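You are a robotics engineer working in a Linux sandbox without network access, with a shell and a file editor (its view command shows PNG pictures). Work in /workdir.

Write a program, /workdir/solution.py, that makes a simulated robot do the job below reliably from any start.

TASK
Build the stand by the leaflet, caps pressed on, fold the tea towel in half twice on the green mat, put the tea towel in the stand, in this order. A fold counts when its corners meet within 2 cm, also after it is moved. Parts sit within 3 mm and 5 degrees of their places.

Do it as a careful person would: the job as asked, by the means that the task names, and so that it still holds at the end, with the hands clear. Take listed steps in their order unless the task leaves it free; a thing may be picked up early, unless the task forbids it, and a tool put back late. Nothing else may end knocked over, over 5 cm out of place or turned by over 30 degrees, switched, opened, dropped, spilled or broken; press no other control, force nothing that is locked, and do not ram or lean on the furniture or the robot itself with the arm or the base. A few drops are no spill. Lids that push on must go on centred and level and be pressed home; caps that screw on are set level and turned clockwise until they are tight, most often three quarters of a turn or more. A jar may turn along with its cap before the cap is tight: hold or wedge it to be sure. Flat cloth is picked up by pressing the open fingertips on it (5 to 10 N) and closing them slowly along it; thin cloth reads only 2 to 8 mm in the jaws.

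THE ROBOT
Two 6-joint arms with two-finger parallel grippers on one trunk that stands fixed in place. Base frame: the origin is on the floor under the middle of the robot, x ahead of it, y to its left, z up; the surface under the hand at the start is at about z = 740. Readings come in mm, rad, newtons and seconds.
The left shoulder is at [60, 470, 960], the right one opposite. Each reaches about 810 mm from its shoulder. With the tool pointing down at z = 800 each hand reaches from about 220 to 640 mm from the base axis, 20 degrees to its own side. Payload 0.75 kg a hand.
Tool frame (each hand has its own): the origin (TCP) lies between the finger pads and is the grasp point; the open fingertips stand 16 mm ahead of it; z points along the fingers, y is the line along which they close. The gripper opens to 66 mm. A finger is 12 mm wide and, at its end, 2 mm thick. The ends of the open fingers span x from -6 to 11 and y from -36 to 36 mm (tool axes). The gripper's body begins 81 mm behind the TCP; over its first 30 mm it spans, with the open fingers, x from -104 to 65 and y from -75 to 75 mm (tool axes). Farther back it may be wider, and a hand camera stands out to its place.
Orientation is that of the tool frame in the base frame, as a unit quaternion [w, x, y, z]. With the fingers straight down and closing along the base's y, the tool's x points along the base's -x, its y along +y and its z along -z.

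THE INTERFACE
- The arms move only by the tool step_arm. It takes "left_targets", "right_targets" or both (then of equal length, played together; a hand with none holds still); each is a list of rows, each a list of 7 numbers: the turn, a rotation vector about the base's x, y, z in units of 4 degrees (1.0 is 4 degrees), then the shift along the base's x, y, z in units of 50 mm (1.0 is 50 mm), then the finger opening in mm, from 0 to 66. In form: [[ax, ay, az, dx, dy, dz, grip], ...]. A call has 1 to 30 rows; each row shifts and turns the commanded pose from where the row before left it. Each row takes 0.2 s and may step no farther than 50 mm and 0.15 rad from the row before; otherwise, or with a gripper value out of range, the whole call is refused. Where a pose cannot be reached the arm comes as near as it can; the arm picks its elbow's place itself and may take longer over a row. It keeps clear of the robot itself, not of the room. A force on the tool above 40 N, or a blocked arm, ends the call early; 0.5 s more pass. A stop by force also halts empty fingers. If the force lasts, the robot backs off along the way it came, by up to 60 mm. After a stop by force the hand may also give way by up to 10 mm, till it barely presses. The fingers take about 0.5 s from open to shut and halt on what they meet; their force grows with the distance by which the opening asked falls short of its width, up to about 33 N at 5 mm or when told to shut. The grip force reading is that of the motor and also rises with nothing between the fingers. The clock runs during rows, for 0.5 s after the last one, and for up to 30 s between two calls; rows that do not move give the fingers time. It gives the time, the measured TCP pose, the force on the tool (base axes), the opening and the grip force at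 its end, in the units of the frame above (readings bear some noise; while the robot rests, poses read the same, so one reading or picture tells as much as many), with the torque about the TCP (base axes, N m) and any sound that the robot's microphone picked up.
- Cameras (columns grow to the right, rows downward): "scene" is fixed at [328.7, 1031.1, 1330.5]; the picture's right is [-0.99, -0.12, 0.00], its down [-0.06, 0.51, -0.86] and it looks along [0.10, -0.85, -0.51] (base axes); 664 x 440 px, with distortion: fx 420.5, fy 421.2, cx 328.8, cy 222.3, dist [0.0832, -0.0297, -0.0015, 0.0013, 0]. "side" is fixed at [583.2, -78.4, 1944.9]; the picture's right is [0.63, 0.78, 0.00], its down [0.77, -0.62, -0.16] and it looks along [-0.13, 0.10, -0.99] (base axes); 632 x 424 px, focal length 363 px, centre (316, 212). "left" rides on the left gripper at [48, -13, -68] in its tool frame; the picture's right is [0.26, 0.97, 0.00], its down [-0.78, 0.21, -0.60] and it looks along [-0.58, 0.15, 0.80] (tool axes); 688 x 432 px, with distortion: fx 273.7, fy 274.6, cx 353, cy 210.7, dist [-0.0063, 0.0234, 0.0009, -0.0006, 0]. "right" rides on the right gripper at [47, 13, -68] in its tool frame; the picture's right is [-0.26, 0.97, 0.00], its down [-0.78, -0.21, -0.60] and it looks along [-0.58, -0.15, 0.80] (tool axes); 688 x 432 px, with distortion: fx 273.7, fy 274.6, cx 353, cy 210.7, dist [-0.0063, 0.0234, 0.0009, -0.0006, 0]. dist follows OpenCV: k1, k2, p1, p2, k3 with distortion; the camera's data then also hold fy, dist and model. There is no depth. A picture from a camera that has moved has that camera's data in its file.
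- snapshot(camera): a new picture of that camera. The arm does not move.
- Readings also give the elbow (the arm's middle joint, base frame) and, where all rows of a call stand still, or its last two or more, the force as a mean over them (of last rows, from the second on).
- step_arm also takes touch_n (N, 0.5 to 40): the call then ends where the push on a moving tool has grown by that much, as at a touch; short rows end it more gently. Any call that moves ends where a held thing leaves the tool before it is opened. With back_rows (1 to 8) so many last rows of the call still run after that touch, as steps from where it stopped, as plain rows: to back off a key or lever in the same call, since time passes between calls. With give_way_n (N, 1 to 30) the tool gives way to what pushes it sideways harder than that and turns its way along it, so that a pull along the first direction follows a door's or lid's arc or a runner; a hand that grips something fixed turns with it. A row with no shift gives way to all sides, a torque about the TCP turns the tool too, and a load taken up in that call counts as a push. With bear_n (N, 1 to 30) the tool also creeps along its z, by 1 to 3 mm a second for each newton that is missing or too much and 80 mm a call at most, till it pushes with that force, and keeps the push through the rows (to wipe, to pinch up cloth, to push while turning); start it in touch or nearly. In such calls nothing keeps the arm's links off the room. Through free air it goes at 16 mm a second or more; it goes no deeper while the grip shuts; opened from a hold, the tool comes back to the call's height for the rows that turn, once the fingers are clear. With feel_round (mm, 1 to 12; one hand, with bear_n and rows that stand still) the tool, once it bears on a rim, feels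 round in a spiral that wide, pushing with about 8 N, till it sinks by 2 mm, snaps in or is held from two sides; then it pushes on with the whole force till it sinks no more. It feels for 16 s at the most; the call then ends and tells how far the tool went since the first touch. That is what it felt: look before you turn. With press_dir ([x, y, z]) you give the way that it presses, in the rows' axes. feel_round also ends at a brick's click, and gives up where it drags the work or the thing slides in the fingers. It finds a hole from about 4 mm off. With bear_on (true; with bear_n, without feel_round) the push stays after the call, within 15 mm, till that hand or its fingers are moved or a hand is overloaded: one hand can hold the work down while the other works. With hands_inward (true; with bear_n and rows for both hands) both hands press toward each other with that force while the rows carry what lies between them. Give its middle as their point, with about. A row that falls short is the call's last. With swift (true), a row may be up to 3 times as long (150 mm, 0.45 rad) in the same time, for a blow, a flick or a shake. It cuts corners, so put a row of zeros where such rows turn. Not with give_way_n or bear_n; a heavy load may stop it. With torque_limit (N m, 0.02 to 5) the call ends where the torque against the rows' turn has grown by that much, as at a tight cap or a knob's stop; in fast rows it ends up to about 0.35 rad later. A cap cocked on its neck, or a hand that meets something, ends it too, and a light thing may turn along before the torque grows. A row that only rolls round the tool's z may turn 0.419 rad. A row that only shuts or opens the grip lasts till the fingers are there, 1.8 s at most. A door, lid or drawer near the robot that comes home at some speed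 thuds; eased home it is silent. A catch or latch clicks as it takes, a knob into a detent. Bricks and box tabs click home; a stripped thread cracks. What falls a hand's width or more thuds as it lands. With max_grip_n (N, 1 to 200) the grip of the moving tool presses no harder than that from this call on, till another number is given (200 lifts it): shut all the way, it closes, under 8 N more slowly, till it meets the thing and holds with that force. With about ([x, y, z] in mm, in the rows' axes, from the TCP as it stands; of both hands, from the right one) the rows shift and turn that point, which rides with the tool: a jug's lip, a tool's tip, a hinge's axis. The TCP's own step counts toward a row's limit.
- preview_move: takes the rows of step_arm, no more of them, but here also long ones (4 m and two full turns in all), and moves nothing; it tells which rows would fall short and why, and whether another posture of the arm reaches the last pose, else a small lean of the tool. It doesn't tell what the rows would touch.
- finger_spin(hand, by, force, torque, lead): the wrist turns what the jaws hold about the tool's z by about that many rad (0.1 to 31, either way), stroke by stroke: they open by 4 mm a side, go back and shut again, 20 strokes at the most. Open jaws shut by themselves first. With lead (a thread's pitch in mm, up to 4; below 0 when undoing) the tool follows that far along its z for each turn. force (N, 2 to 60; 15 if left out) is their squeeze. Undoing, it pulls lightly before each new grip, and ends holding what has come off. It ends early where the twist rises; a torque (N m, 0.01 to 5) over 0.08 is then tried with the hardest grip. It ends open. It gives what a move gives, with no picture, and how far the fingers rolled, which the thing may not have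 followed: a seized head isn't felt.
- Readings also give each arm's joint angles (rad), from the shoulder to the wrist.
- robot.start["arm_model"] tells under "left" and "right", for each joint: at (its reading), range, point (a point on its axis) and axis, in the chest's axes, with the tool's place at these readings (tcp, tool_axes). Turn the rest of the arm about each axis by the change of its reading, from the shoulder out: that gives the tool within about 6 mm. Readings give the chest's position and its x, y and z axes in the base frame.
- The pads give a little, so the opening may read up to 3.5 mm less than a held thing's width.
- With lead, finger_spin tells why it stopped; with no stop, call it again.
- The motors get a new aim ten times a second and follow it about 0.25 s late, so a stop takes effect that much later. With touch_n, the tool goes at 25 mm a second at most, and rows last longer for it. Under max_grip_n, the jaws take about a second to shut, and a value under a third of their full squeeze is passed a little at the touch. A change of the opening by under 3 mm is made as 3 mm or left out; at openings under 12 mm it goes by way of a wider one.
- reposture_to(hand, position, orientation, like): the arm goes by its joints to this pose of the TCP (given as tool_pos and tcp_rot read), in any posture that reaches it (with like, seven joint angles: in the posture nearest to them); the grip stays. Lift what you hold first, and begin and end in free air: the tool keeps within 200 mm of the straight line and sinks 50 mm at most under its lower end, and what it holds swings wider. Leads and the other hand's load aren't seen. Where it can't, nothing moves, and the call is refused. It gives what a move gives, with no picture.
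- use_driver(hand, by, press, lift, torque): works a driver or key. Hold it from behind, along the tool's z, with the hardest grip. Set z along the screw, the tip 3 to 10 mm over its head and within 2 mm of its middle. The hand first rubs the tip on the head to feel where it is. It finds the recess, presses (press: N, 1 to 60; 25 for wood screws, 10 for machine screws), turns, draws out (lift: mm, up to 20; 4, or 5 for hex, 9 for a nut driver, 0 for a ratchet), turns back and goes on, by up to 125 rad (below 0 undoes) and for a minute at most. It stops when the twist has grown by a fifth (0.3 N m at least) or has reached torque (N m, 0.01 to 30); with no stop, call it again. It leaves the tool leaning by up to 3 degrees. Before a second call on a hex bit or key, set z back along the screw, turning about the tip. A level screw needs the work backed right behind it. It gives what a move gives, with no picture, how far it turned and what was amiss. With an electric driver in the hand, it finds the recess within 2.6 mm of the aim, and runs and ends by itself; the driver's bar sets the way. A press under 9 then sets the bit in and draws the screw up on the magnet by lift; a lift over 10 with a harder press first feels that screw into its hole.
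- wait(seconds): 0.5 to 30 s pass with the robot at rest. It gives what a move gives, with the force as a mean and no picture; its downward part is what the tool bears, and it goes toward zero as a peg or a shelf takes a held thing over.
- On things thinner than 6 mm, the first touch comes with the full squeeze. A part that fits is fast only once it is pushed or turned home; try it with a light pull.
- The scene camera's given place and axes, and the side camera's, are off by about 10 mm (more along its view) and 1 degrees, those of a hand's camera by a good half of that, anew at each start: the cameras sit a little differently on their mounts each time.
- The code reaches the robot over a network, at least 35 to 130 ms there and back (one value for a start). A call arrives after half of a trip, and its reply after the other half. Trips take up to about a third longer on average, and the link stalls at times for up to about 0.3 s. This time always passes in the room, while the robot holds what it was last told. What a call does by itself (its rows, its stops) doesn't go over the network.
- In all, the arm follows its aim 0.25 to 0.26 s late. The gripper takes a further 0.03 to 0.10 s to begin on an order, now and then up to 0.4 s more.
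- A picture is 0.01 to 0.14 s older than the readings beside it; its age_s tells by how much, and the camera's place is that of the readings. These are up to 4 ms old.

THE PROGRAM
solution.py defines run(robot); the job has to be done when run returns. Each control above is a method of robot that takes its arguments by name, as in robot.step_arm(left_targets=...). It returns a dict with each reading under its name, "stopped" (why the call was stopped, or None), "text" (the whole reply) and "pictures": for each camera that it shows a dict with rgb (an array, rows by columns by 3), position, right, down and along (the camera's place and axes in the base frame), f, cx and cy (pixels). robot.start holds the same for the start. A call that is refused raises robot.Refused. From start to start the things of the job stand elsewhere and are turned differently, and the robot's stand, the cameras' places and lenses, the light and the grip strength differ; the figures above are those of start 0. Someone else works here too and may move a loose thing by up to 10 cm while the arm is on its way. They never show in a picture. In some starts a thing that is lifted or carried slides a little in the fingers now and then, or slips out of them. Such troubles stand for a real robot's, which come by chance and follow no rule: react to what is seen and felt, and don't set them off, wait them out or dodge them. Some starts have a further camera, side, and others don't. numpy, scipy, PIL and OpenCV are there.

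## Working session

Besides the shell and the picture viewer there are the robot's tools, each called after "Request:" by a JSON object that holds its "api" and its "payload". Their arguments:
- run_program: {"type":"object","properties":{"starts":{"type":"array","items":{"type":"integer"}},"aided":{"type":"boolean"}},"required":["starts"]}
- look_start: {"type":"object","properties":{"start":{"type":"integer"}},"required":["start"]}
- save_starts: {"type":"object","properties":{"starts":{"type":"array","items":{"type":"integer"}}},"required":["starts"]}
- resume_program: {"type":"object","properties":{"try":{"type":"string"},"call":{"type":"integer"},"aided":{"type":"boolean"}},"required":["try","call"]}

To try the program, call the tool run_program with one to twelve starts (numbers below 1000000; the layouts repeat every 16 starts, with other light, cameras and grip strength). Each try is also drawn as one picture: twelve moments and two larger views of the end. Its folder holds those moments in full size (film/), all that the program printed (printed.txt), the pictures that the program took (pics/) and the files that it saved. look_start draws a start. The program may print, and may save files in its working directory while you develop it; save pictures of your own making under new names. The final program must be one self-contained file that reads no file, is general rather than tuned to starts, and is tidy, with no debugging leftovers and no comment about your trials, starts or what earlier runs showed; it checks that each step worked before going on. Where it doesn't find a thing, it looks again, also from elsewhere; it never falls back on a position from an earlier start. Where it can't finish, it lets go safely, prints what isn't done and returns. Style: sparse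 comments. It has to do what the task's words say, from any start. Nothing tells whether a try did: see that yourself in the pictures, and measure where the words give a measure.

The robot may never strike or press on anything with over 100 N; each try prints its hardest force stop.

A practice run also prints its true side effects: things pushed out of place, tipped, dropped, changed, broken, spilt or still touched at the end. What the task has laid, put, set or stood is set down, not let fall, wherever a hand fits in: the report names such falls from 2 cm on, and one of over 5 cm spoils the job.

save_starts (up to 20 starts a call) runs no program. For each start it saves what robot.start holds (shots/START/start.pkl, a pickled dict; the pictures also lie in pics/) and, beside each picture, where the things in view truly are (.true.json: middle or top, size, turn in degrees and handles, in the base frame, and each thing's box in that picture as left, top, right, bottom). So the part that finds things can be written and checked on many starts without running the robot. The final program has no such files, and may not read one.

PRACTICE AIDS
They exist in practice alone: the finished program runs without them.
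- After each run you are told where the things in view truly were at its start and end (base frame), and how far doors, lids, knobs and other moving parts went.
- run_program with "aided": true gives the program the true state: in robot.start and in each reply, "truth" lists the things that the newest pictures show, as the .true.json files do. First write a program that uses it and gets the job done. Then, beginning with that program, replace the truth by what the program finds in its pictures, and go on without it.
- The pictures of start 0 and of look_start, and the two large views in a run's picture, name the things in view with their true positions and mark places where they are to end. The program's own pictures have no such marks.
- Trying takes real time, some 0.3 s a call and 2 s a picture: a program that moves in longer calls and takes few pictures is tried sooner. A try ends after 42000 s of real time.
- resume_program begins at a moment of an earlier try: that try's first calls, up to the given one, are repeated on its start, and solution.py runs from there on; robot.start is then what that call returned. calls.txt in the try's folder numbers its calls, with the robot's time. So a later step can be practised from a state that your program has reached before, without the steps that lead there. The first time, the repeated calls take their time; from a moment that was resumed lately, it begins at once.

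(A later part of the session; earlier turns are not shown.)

View /workdir/view/a.png

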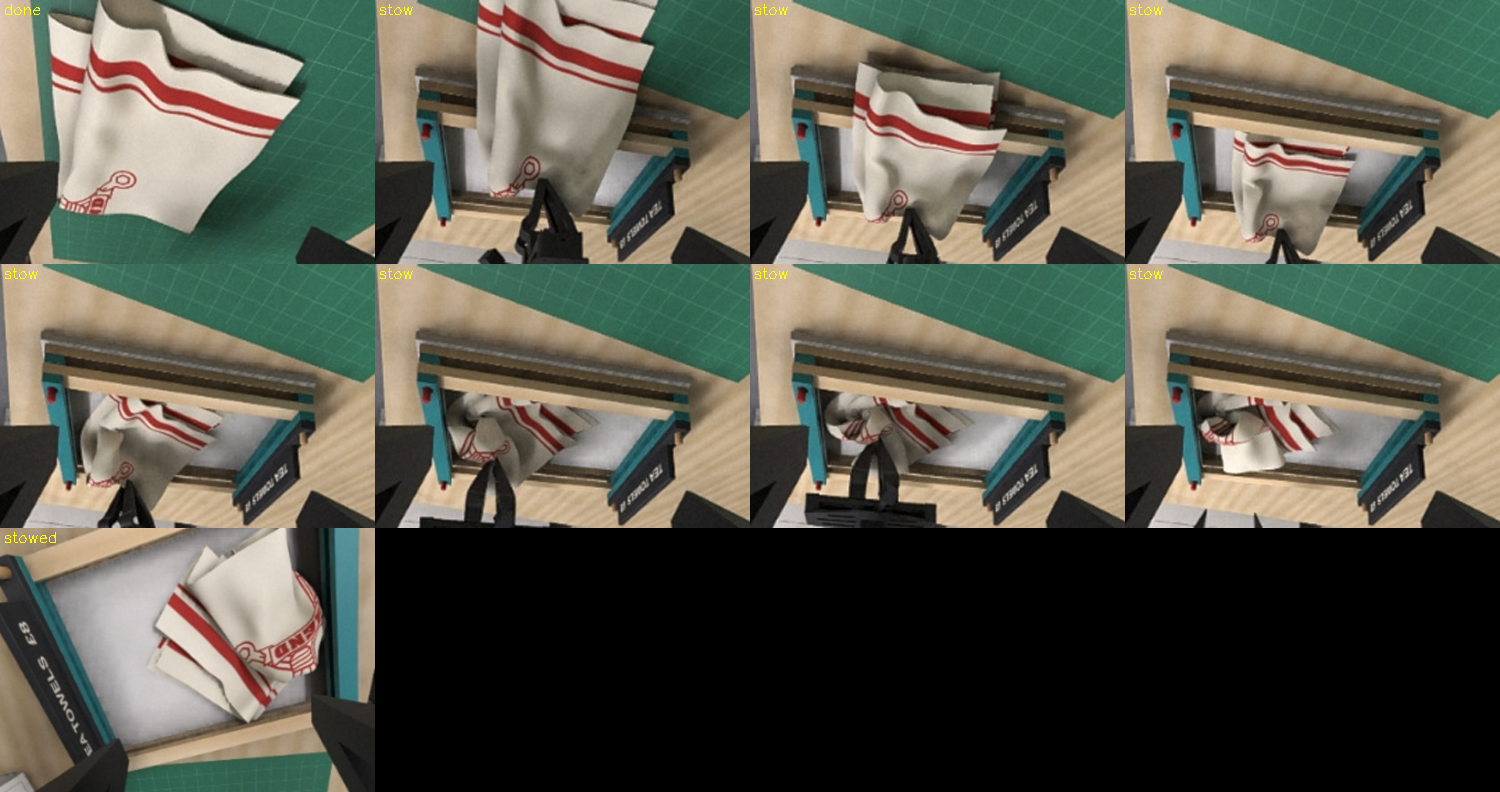

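```bash
cd /workdir && python3 - <<'E'
exec(open('dev/ed.py').read())
between('src/h_towel.py',"        self.scoop(arm, end @ HALF_TURN",None,'''        self.scoop(arm, end @ HALF_TURN, P['scoop3'], P['tilt3'], P['force3'])
        heading, ahead = bearing(end[:, 1]), bearing(self.stand[:, 0])

        def inside(x, y, height, turn=0, offset=0):
            return tip_pose(apply(self.stand, [x, y, height] + offset * toward(rad(90 - turn))), ahead - rad(turn), rad(10))

        self.move(arm, tip_pose(apply(end, [-35, 0, 85]), heading), speed=60)
        peek(self, 'stow')  #dev
        for stop in (10, 80, 68), (15, 0, 60), (15, -120, 50), (15, -122, 36):
            self.move(arm, inside(*stop), speed=60)
            if not self.watcher: watch(self, self.left, apply(self.stand, [-10, 130, 20]), -1.2, 400, 45)  #dev
        peek(self, 'stow')  #dev
        self.jaws(arm, 40, 2)
        self.move(arm, raised(arm.goal, 40))
        peek(self, 'stow')  #dev
        arm.grip = OPEN
        self.move(arm, inside(15, -45, 76, 0, 40), inside(15, -45, 20, 0, 40))
        self.move(arm, inside(15, -45, 4, 0, 40), speed=30)
        for stop in (15, -45, 4, 0), (10, -40, 4, 30), (5, -28, 4, 60), (0, 0, 4, 90):
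            self.move_together({arm: [inside(*stop, 40)]}, speed=60, push={arm: -P['twist'] * UP})
            peek(self, 'stow'); say('TURN', tips(arm) - apply(arm.goal, TIP * UP), deg(turn_of(arm.pose @ inverse(arm.goal))))  #dev
        arm.goal = arm.pose
        self.move(arm, raised(arm.pose, 15), raised(arm.pose, 120), speed=80)
        peek(self, 'stow')  #dev
        self.look(arm, self.stand[:3, 3], ahead + 1.3, 330, 14, 8, 'stowed')
''')
sub('src/h_towel.py',("opening, tilt=2.0):","opening, tilt=2.0, force=10):"),("-P['force'] * UP","-force * UP"),
("scoop3=60, lag=13, tilt3=3.5,","scoop3=32, lag=0, tilt3=9, force3=4, twist=12,"),("[-10, DOWEL_Y, 0]","[10, DOWEL_Y, 0]"))
E
python3 dev/build.py dev/devtools.py dev/e46.py
```

```text
(no output)
```

Request:
{"api": "resume_program", "payload": {"try": "096_start28", "call": 806, "aided": true}}

```text
start 28: the program ran to its end; ended at 1494 s after 79 calls; force stops 0; side effects: none; picture: runs/100_start28/film.png
truly, at the start (base frame, mm): stand middle [481.0, -457.0, 779.0], turned -79.0 degrees; long slat middle [315.0, 302.0, 745.0], turned 96.0 degrees; long slat middle [391.0, 348.0, 754.0], turned -82.0 degrees; long slat middle [434.0, 354.0, 754.0], turned -82.0 degrees; long slat middle [476.0, 360.0, 754.0], turned -82.0 degrees; short slat middle [513.0, 406.0, 754.0], turned -82.0 degrees; short slat middle [555.0, 412.0, 754.0], turned -82.0 degrees; short slat middle [597.0, 418.0, 754.0], turned -82.0 degrees; short slat middle [680.0, 393.0, 751.0], turned -69.0 degrees; price board middle [481.0, -457.0, 778.0], turned -79.0 degrees; dowel cap middle [575.0, 238.0, 758.0], turned -51.0 degrees; dowel cap middle [651.0, 239.0, 758.0], turned 46.0 degrees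; tea towel middle [481.0, -37.0, 741.0], its own corners [[408.0, 201.0, 757.0], [288.0, -178.0, 741.0], [550.0, -270.0, 741.0], [668.0, 111.0, 741.0]], 100% lying open; green mat top [485.0, -70.0, 740.0], turned -90.0 degrees; stand top [481.0, -457.0, 752.0], turned -79.0 degrees; slat board middle [497.0, 363.0, 744.0], turned -82.0 degrees
truly, at the end (base frame, mm): stand middle [478.0, -458.0, 779.0], turned -79.0 degrees; long slat middle [497.0, -557.0, 757.0], turned -169.0 degrees; long slat middle [460.0, -359.0, 757.0], turned 10.0 degrees; long slat middle [496.0, -556.0, 779.0], turned 10.0 degrees; long slat middle [460.0, -360.0, 779.0], turned 10.0 degrees; short slat middle [606.0, -434.0, 768.0], turned 100.0 degrees; short slat middle [350.0, -481.0, 768.0], turned 100.0 degrees; short slat middle [606.0, -434.0, 790.0], turned 100.0 degrees; short slat middle [350.0, -481.0, 790.0], turned 100.0 degrees; price board middle [606.0, -434.0, 822.0], turned -80.0 degrees; dowel cap middle [575.0, 238.0, 758.0], turned -51.0 degrees; dowel cap middle [651.0, 239.0, 758.0], turned 46.0 degrees; tea towel middle [498.0, -485.0, 760.0], its own corners [[612.0, -524.0, 754.0], [557.0, -524.0, 797.0], [615.0, -525.0, 760.0], [597.0, -525.0, 755.0]], 25% lying open; green mat top [485.0, -70.0, 740.0], turned -90.0 degrees; stand top [478.0, -458.0, 752.0], turned -79.0 degrees
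```

```bash
cd /workdir/dev; ./lg.sh "PEEK|SCOOP|STOP|Trouble:|CHECK|END|TURN" 100 | sed 's/gaps.*second.*worst/worst/' | cut -c1-210; python3 t52.py 100_start28 stow,stowed "(220,0,490,190)"
```

```text
== 100_start28
PEEK 816 combed [[460,49,741],[468,33,751],[468,49,742],[459,35,743]] worst 20
PEEK 821 combed [[460,49,741],[469,33,749],[468,49,743],[459,35,743]] worst 20
PEEK 826 combed [[460,49,741],[468,33,749],[467,49,743],[459,35,743]] worst 20
PEEK 833 done [[460,49,741],[468,33,749],[467,49,743],[459,35,743]] worst 20
CHECKPOINT fold2 834 t 1422.5
END right [ 521.03 -157.1   741.  ] [ 373.03 -144.37  741.  ] 148.55 -94.92 0.75
PEEK 843 end [[520,52,741],[529,36,749],[527,52,743],[519,38,743]] worst 20
SCOOP [  1.9   -3.6   -6.8   13.7    2.81 -12.09   0.06]
PEEK 851 scooped [[520,53,741],[540,18,751],[526,54,743],[520,40,743]] worst 42
PEEK 854 stow [[521,50,741],[542,12,747],[526,50,742],[521,36,743]] worst 44
PEEK 861 stow [[591,-383,753],[596,-433,775],[591,-378,755],[587,-394,755]] worst 59
PEEK 865 stow [[591,-382,753],[596,-433,775],[591,-378,755],[587,-394,755]] worst 59
PEEK 870 stow [[592,-382,753],[596,-434,776],[592,-378,755],[587,-394,755]] worst 60
TURN [-0.71 -0.23 -1.13] [-0.08  0.24  0.68]
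PEEK 873 stow [[617,-421,753],[604,-467,776],[619,-418,754],[609,-430,755]] worst 56
TURN [-5.19 -3.99 -1.74] [-0.65  0.72  0.85]
PEEK 876 stow [[630,-490,753],[591,-518,789],[633,-489,754],[617,-494,755]] worst 62
TURN [-6.44 -4.32 -1.65] [-0.27  0.87  0.44]
PEEK 879 stow [[612,-524,754],[556,-523,796],[615,-525,760],[597,-526,755]] worst 70
TURN [-5.72 -2.89 -1.53] [-0.34  0.84  0.58]
PEEK 882 stow [[612,-524,754],[557,-524,797],[615,-525,760],[597,-525,755]] worst 70
```

View /workdir/view/a.png

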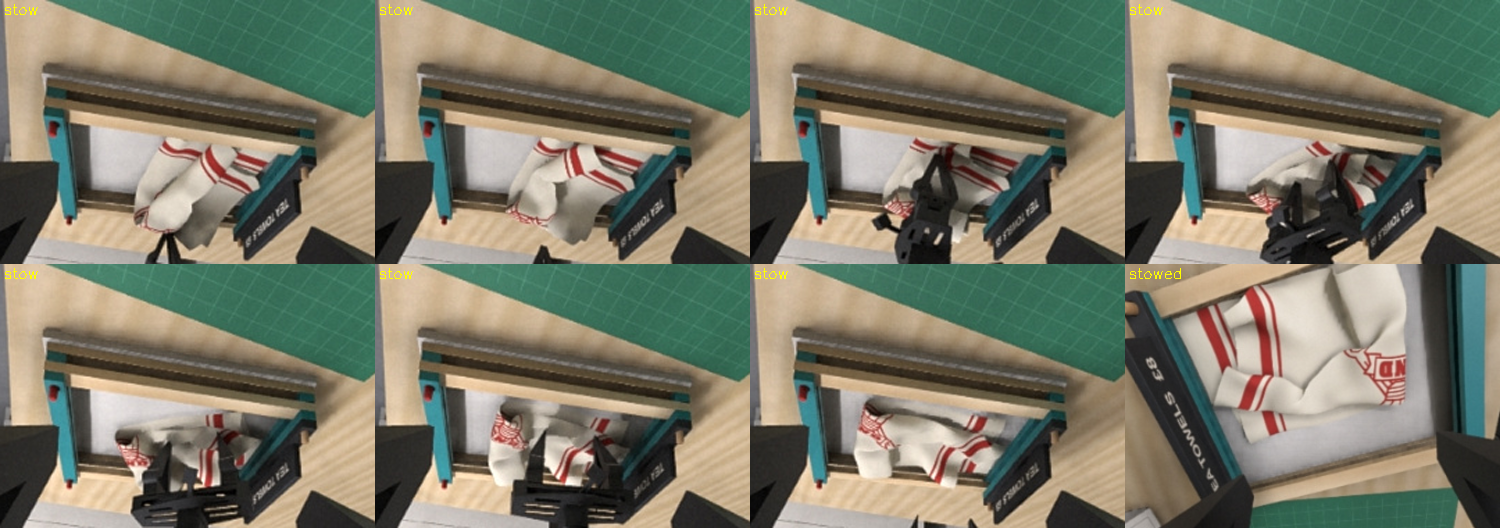

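```bash
cd /workdir && python3 - <<'E'
exec(open('dev/ed.py').read())
sub('src/h_towel.py',("scoop3=32, lag=0, tilt3=9, force3=4,","scoop3=60, lag=0, tilt3=0.8, force3=12, tilt2=0.7, force2=14,"),
("near @ frame([0, -P['across2'], 0]), P['scoop2'])","near @ frame([0, -P['across2'], 0]), P['scoop2'], P['tilt2'], P['force2'])"),
("(10, 80, 68), (15, 0, 60), (15, -120, 50), (15, -122, 36)","(5, 80, 68), (5, 0, 60), (5, -95, 50), (5, -97, 38)"),
("""        self.jaws(arm, 40, 2)
""","""        self.move_together({arm: [inside(5, -125, 38)]}, speed=20, grips={arm: 56})
"""))
E
cat > dev/e47.py <<'E'
VARIANTS = {}
def run(robot):
    try:
        P.update(VARIANTS.get(start_number() // 16, {}))
        if start_number() == 28:
            job = restored(Job, robot, 100, 834)
            for arm in job.arms: job.aim_at(arm, arm.aim)
            return job.stow()
        job = Job(robot)
        job.prepare(); job.survey_stand()
        job.fold_lengthwise(); checkpoint(job, 'fold1')
        job.fold_across(); checkpoint(job, 'fold2')
    except Exception:
        say(traceback.format_exc())
E
python3 dev/build.py dev/devtools.py dev/e47.py
```

```text
(no output)
```

Request:
{"api": "resume_program", "payload": {"try": "100_start28", "call": 834, "aided": true}}

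```text
start 28: the program ran to its end; ended at 1503 s after 57 calls; force stops 0; side effects: none; picture: runs/101_start28/film.png
truly, at the start (base frame, mm): stand middle [481.0, -457.0, 779.0], turned -79.0 degrees; long slat middle [315.0, 302.0, 745.0], turned 96.0 degrees; long slat middle [391.0, 348.0, 754.0], turned -82.0 degrees; long slat middle [434.0, 354.0, 754.0], turned -82.0 degrees; long slat middle [476.0, 360.0, 754.0], turned -82.0 degrees; short slat middle [513.0, 406.0, 754.0], turned -82.0 degrees; short slat middle [555.0, 412.0, 754.0], turned -82.0 degrees; short slat middle [597.0, 418.0, 754.0], turned -82.0 degrees; short slat middle [680.0, 393.0, 751.0], turned -69.0 degrees; price board middle [481.0, -457.0, 778.0], turned -79.0 degrees; dowel cap middle [575.0, 238.0, 758.0], turned -51.0 degrees; dowel cap middle [651.0, 239.0, 758.0], turned 46.0 degrees; tea towel middle [481.0, -37.0, 741.0], its own corners [[408.0, 201.0, 757.0], [288.0, -178.0, 741.0], [550.0, -270.0, 741.0], [668.0, 111.0, 741.0]], 100% lying open; green mat top [485.0, -70.0, 740.0], turned -90.0 degrees; stand top [481.0, -457.0, 752.0], turned -79.0 degrees; slat board middle [497.0, 363.0, 744.0], turned -82.0 degrees
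truly, at the end (base frame, mm): stand middle [478.0, -458.0, 779.0], turned -79.0 degrees; long slat middle [497.0, -557.0, 757.0], turned -169.0 degrees; long slat middle [460.0, -359.0, 757.0], turned 10.0 degrees; long slat middle [496.0, -556.0, 779.0], turned 10.0 degrees; long slat middle [460.0, -360.0, 779.0], turned 10.0 degrees; short slat middle [606.0, -434.0, 768.0], turned 100.0 degrees; short slat middle [350.0, -481.0, 768.0], turned 100.0 degrees; short slat middle [606.0, -434.0, 790.0], turned 100.0 degrees; short slat middle [350.0, -481.0, 790.0], turned 100.0 degrees; price board middle [606.0, -434.0, 822.0], turned -80.0 degrees; dowel cap middle [575.0, 238.0, 758.0], turned -51.0 degrees; dowel cap middle [651.0, 239.0, 758.0], turned 46.0 degrees; tea towel middle [477.0, -457.0, 759.0], its own corners [[614.0, -473.0, 755.0], [556.0, -506.0, 763.0], [584.0, -487.0, 764.0], [576.0, -484.0, 755.0]], 26% lying open; green mat top [485.0, -70.0, 740.0], turned -90.0 degrees; stand top [478.0, -458.0, 752.0], turned -79.0 degrees
```

```bash
cd /workdir/dev; ./lg.sh "PEEK|SCOOP|STOP|Trouble:|CHECK|END" 101 | sed 's/gaps.*second.*worst/worst/' | cut -c1-210; python3 t52.py 101_start28 stow,stowed "(220,0,490,190)"
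```

```text
== 101_start28
END right [ 518.03 -157.23  741.  ] [ 369.48 -144.03  741.  ] 149.14 -95.08 0.75
PEEK 848 end [[516,52,741],[526,36,749],[524,52,743],[515,38,743]] worst 20
SCOOP [  7.8   -6.7  -10.7   23.1    2.47 -15.52   0.43]
PEEK 857 scooped [[515,50,742],[525,24,752],[519,51,751],[514,37,743]] worst 30
PEEK 860 stow [[505,18,742],[515,-19,748],[509,12,744],[505,-1,743]] worst 39
PEEK 867 stow [[532,-367,754],[554,-425,762],[537,-393,759],[534,-403,755]] worst 63
PEEK 871 stow [[532,-367,754],[555,-424,762],[537,-393,759],[534,-403,755]] worst 62
PEEK 876 stow [[532,-367,754],[554,-423,759],[536,-393,761],[534,-403,755]] worst 60
PEEK 879 stow [[578,-391,754],[569,-450,761],[569,-420,767],[564,-426,755]] worst 60
PEEK 882 stow [[611,-430,754],[575,-482,763],[590,-455,767],[582,-457,755]] worst 64
PEEK 885 stow [[615,-470,754],[555,-503,762],[583,-486,768],[577,-483,755]] worst 69
PEEK 888 stow [[614,-473,755],[556,-506,763],[584,-487,764],[576,-484,755]] worst 67
```

View /workdir/view/a.png

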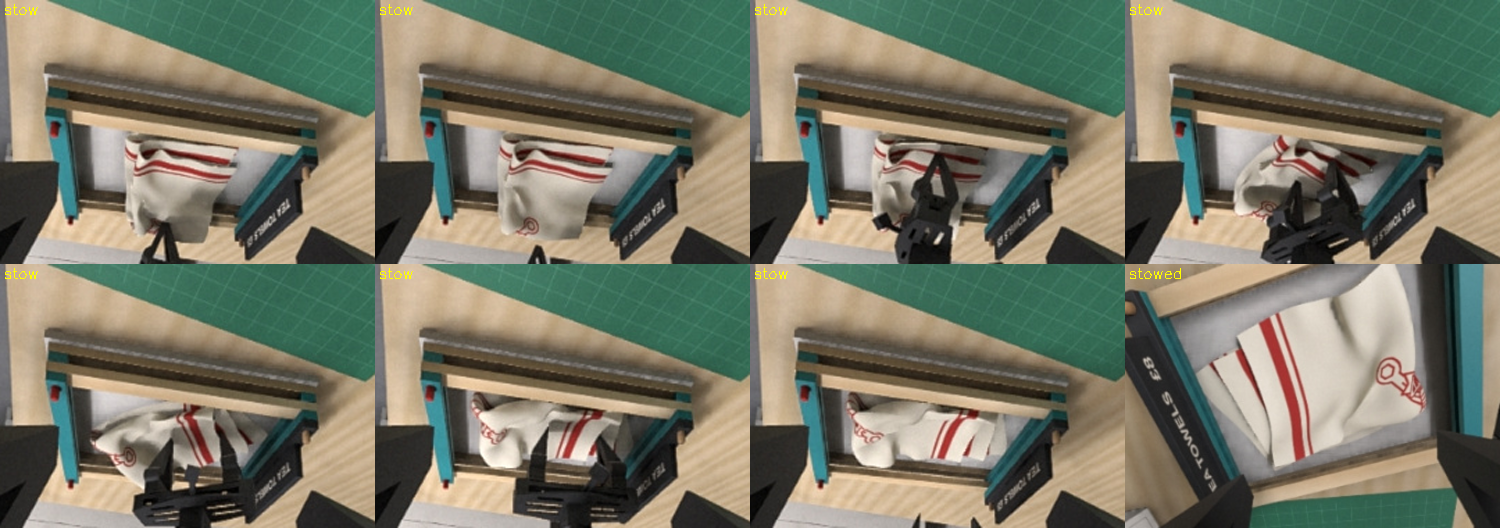

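```bash
cd /workdir && wc -l src/*.py
```

```text
Run 075: closed-long-side scoop (w64, layer .7, 14 N) takes 4 layers 3/3, but in the hang the lower half's open end curls under (50). Ideas: closed END grip + comb over the price board toward robot; or corners in hand.
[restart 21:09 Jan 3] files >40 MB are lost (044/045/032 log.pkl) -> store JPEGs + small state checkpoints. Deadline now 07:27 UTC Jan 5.
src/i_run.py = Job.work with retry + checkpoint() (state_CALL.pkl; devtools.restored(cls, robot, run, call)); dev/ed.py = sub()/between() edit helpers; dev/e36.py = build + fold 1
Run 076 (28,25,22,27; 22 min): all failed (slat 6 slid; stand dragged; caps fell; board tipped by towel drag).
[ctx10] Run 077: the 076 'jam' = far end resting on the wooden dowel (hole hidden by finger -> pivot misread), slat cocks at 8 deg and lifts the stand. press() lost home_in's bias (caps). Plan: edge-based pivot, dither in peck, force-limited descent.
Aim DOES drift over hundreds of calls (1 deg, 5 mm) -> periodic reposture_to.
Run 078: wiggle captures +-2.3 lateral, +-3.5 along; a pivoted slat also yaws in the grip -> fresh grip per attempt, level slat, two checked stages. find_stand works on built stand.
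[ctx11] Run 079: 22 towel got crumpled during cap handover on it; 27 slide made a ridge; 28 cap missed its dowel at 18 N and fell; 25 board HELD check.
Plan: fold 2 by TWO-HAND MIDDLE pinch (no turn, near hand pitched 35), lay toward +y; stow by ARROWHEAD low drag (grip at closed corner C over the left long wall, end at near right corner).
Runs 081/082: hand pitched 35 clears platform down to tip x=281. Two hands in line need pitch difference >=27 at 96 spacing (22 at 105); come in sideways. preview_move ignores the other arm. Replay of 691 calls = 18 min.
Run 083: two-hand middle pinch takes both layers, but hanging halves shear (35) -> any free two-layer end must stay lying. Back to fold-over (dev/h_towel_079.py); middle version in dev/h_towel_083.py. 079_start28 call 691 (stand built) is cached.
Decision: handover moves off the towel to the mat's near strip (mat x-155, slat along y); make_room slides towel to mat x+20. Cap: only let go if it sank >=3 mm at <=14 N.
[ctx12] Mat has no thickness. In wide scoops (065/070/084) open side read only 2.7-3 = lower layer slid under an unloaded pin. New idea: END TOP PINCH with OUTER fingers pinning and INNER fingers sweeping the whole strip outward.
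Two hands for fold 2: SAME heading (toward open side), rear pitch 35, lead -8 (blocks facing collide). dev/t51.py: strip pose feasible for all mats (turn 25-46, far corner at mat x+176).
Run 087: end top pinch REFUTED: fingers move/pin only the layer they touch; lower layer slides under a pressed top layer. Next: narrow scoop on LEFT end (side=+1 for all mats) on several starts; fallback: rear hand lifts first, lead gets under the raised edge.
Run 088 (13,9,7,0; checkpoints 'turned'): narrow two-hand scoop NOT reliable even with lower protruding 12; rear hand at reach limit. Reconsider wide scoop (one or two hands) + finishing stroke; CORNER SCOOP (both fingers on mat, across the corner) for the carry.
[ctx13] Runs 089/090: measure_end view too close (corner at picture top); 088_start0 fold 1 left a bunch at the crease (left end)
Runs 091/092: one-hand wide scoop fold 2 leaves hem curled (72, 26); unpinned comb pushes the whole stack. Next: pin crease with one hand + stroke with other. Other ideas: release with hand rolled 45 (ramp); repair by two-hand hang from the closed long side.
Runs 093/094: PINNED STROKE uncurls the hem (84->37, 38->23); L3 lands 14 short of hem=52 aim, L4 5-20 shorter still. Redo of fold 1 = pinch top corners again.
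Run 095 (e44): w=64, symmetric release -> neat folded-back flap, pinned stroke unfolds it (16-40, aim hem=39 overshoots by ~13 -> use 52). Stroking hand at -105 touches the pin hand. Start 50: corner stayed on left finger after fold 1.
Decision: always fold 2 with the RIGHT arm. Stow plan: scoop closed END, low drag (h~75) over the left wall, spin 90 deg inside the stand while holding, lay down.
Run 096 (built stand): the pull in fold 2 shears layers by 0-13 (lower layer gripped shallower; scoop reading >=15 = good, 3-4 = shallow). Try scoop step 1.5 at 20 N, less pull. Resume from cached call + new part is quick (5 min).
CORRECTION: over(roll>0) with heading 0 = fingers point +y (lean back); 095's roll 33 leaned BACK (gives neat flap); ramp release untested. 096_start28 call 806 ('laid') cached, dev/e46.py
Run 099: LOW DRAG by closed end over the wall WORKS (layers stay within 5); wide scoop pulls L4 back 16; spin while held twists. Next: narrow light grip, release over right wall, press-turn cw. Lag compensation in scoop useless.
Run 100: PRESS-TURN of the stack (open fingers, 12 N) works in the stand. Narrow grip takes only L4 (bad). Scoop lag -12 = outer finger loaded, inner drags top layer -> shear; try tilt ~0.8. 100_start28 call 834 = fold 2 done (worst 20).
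   116 src/a_geom.py
   312 src/b_arm.py
   215 src/c_shot.py
   129 src/d_fit.py
   305 src/e_find.py
   130 src/f_hand.py
   428 src/g_build.py
   271 src/h_towel.py
    42 src/i_run.py
  1948 total
```

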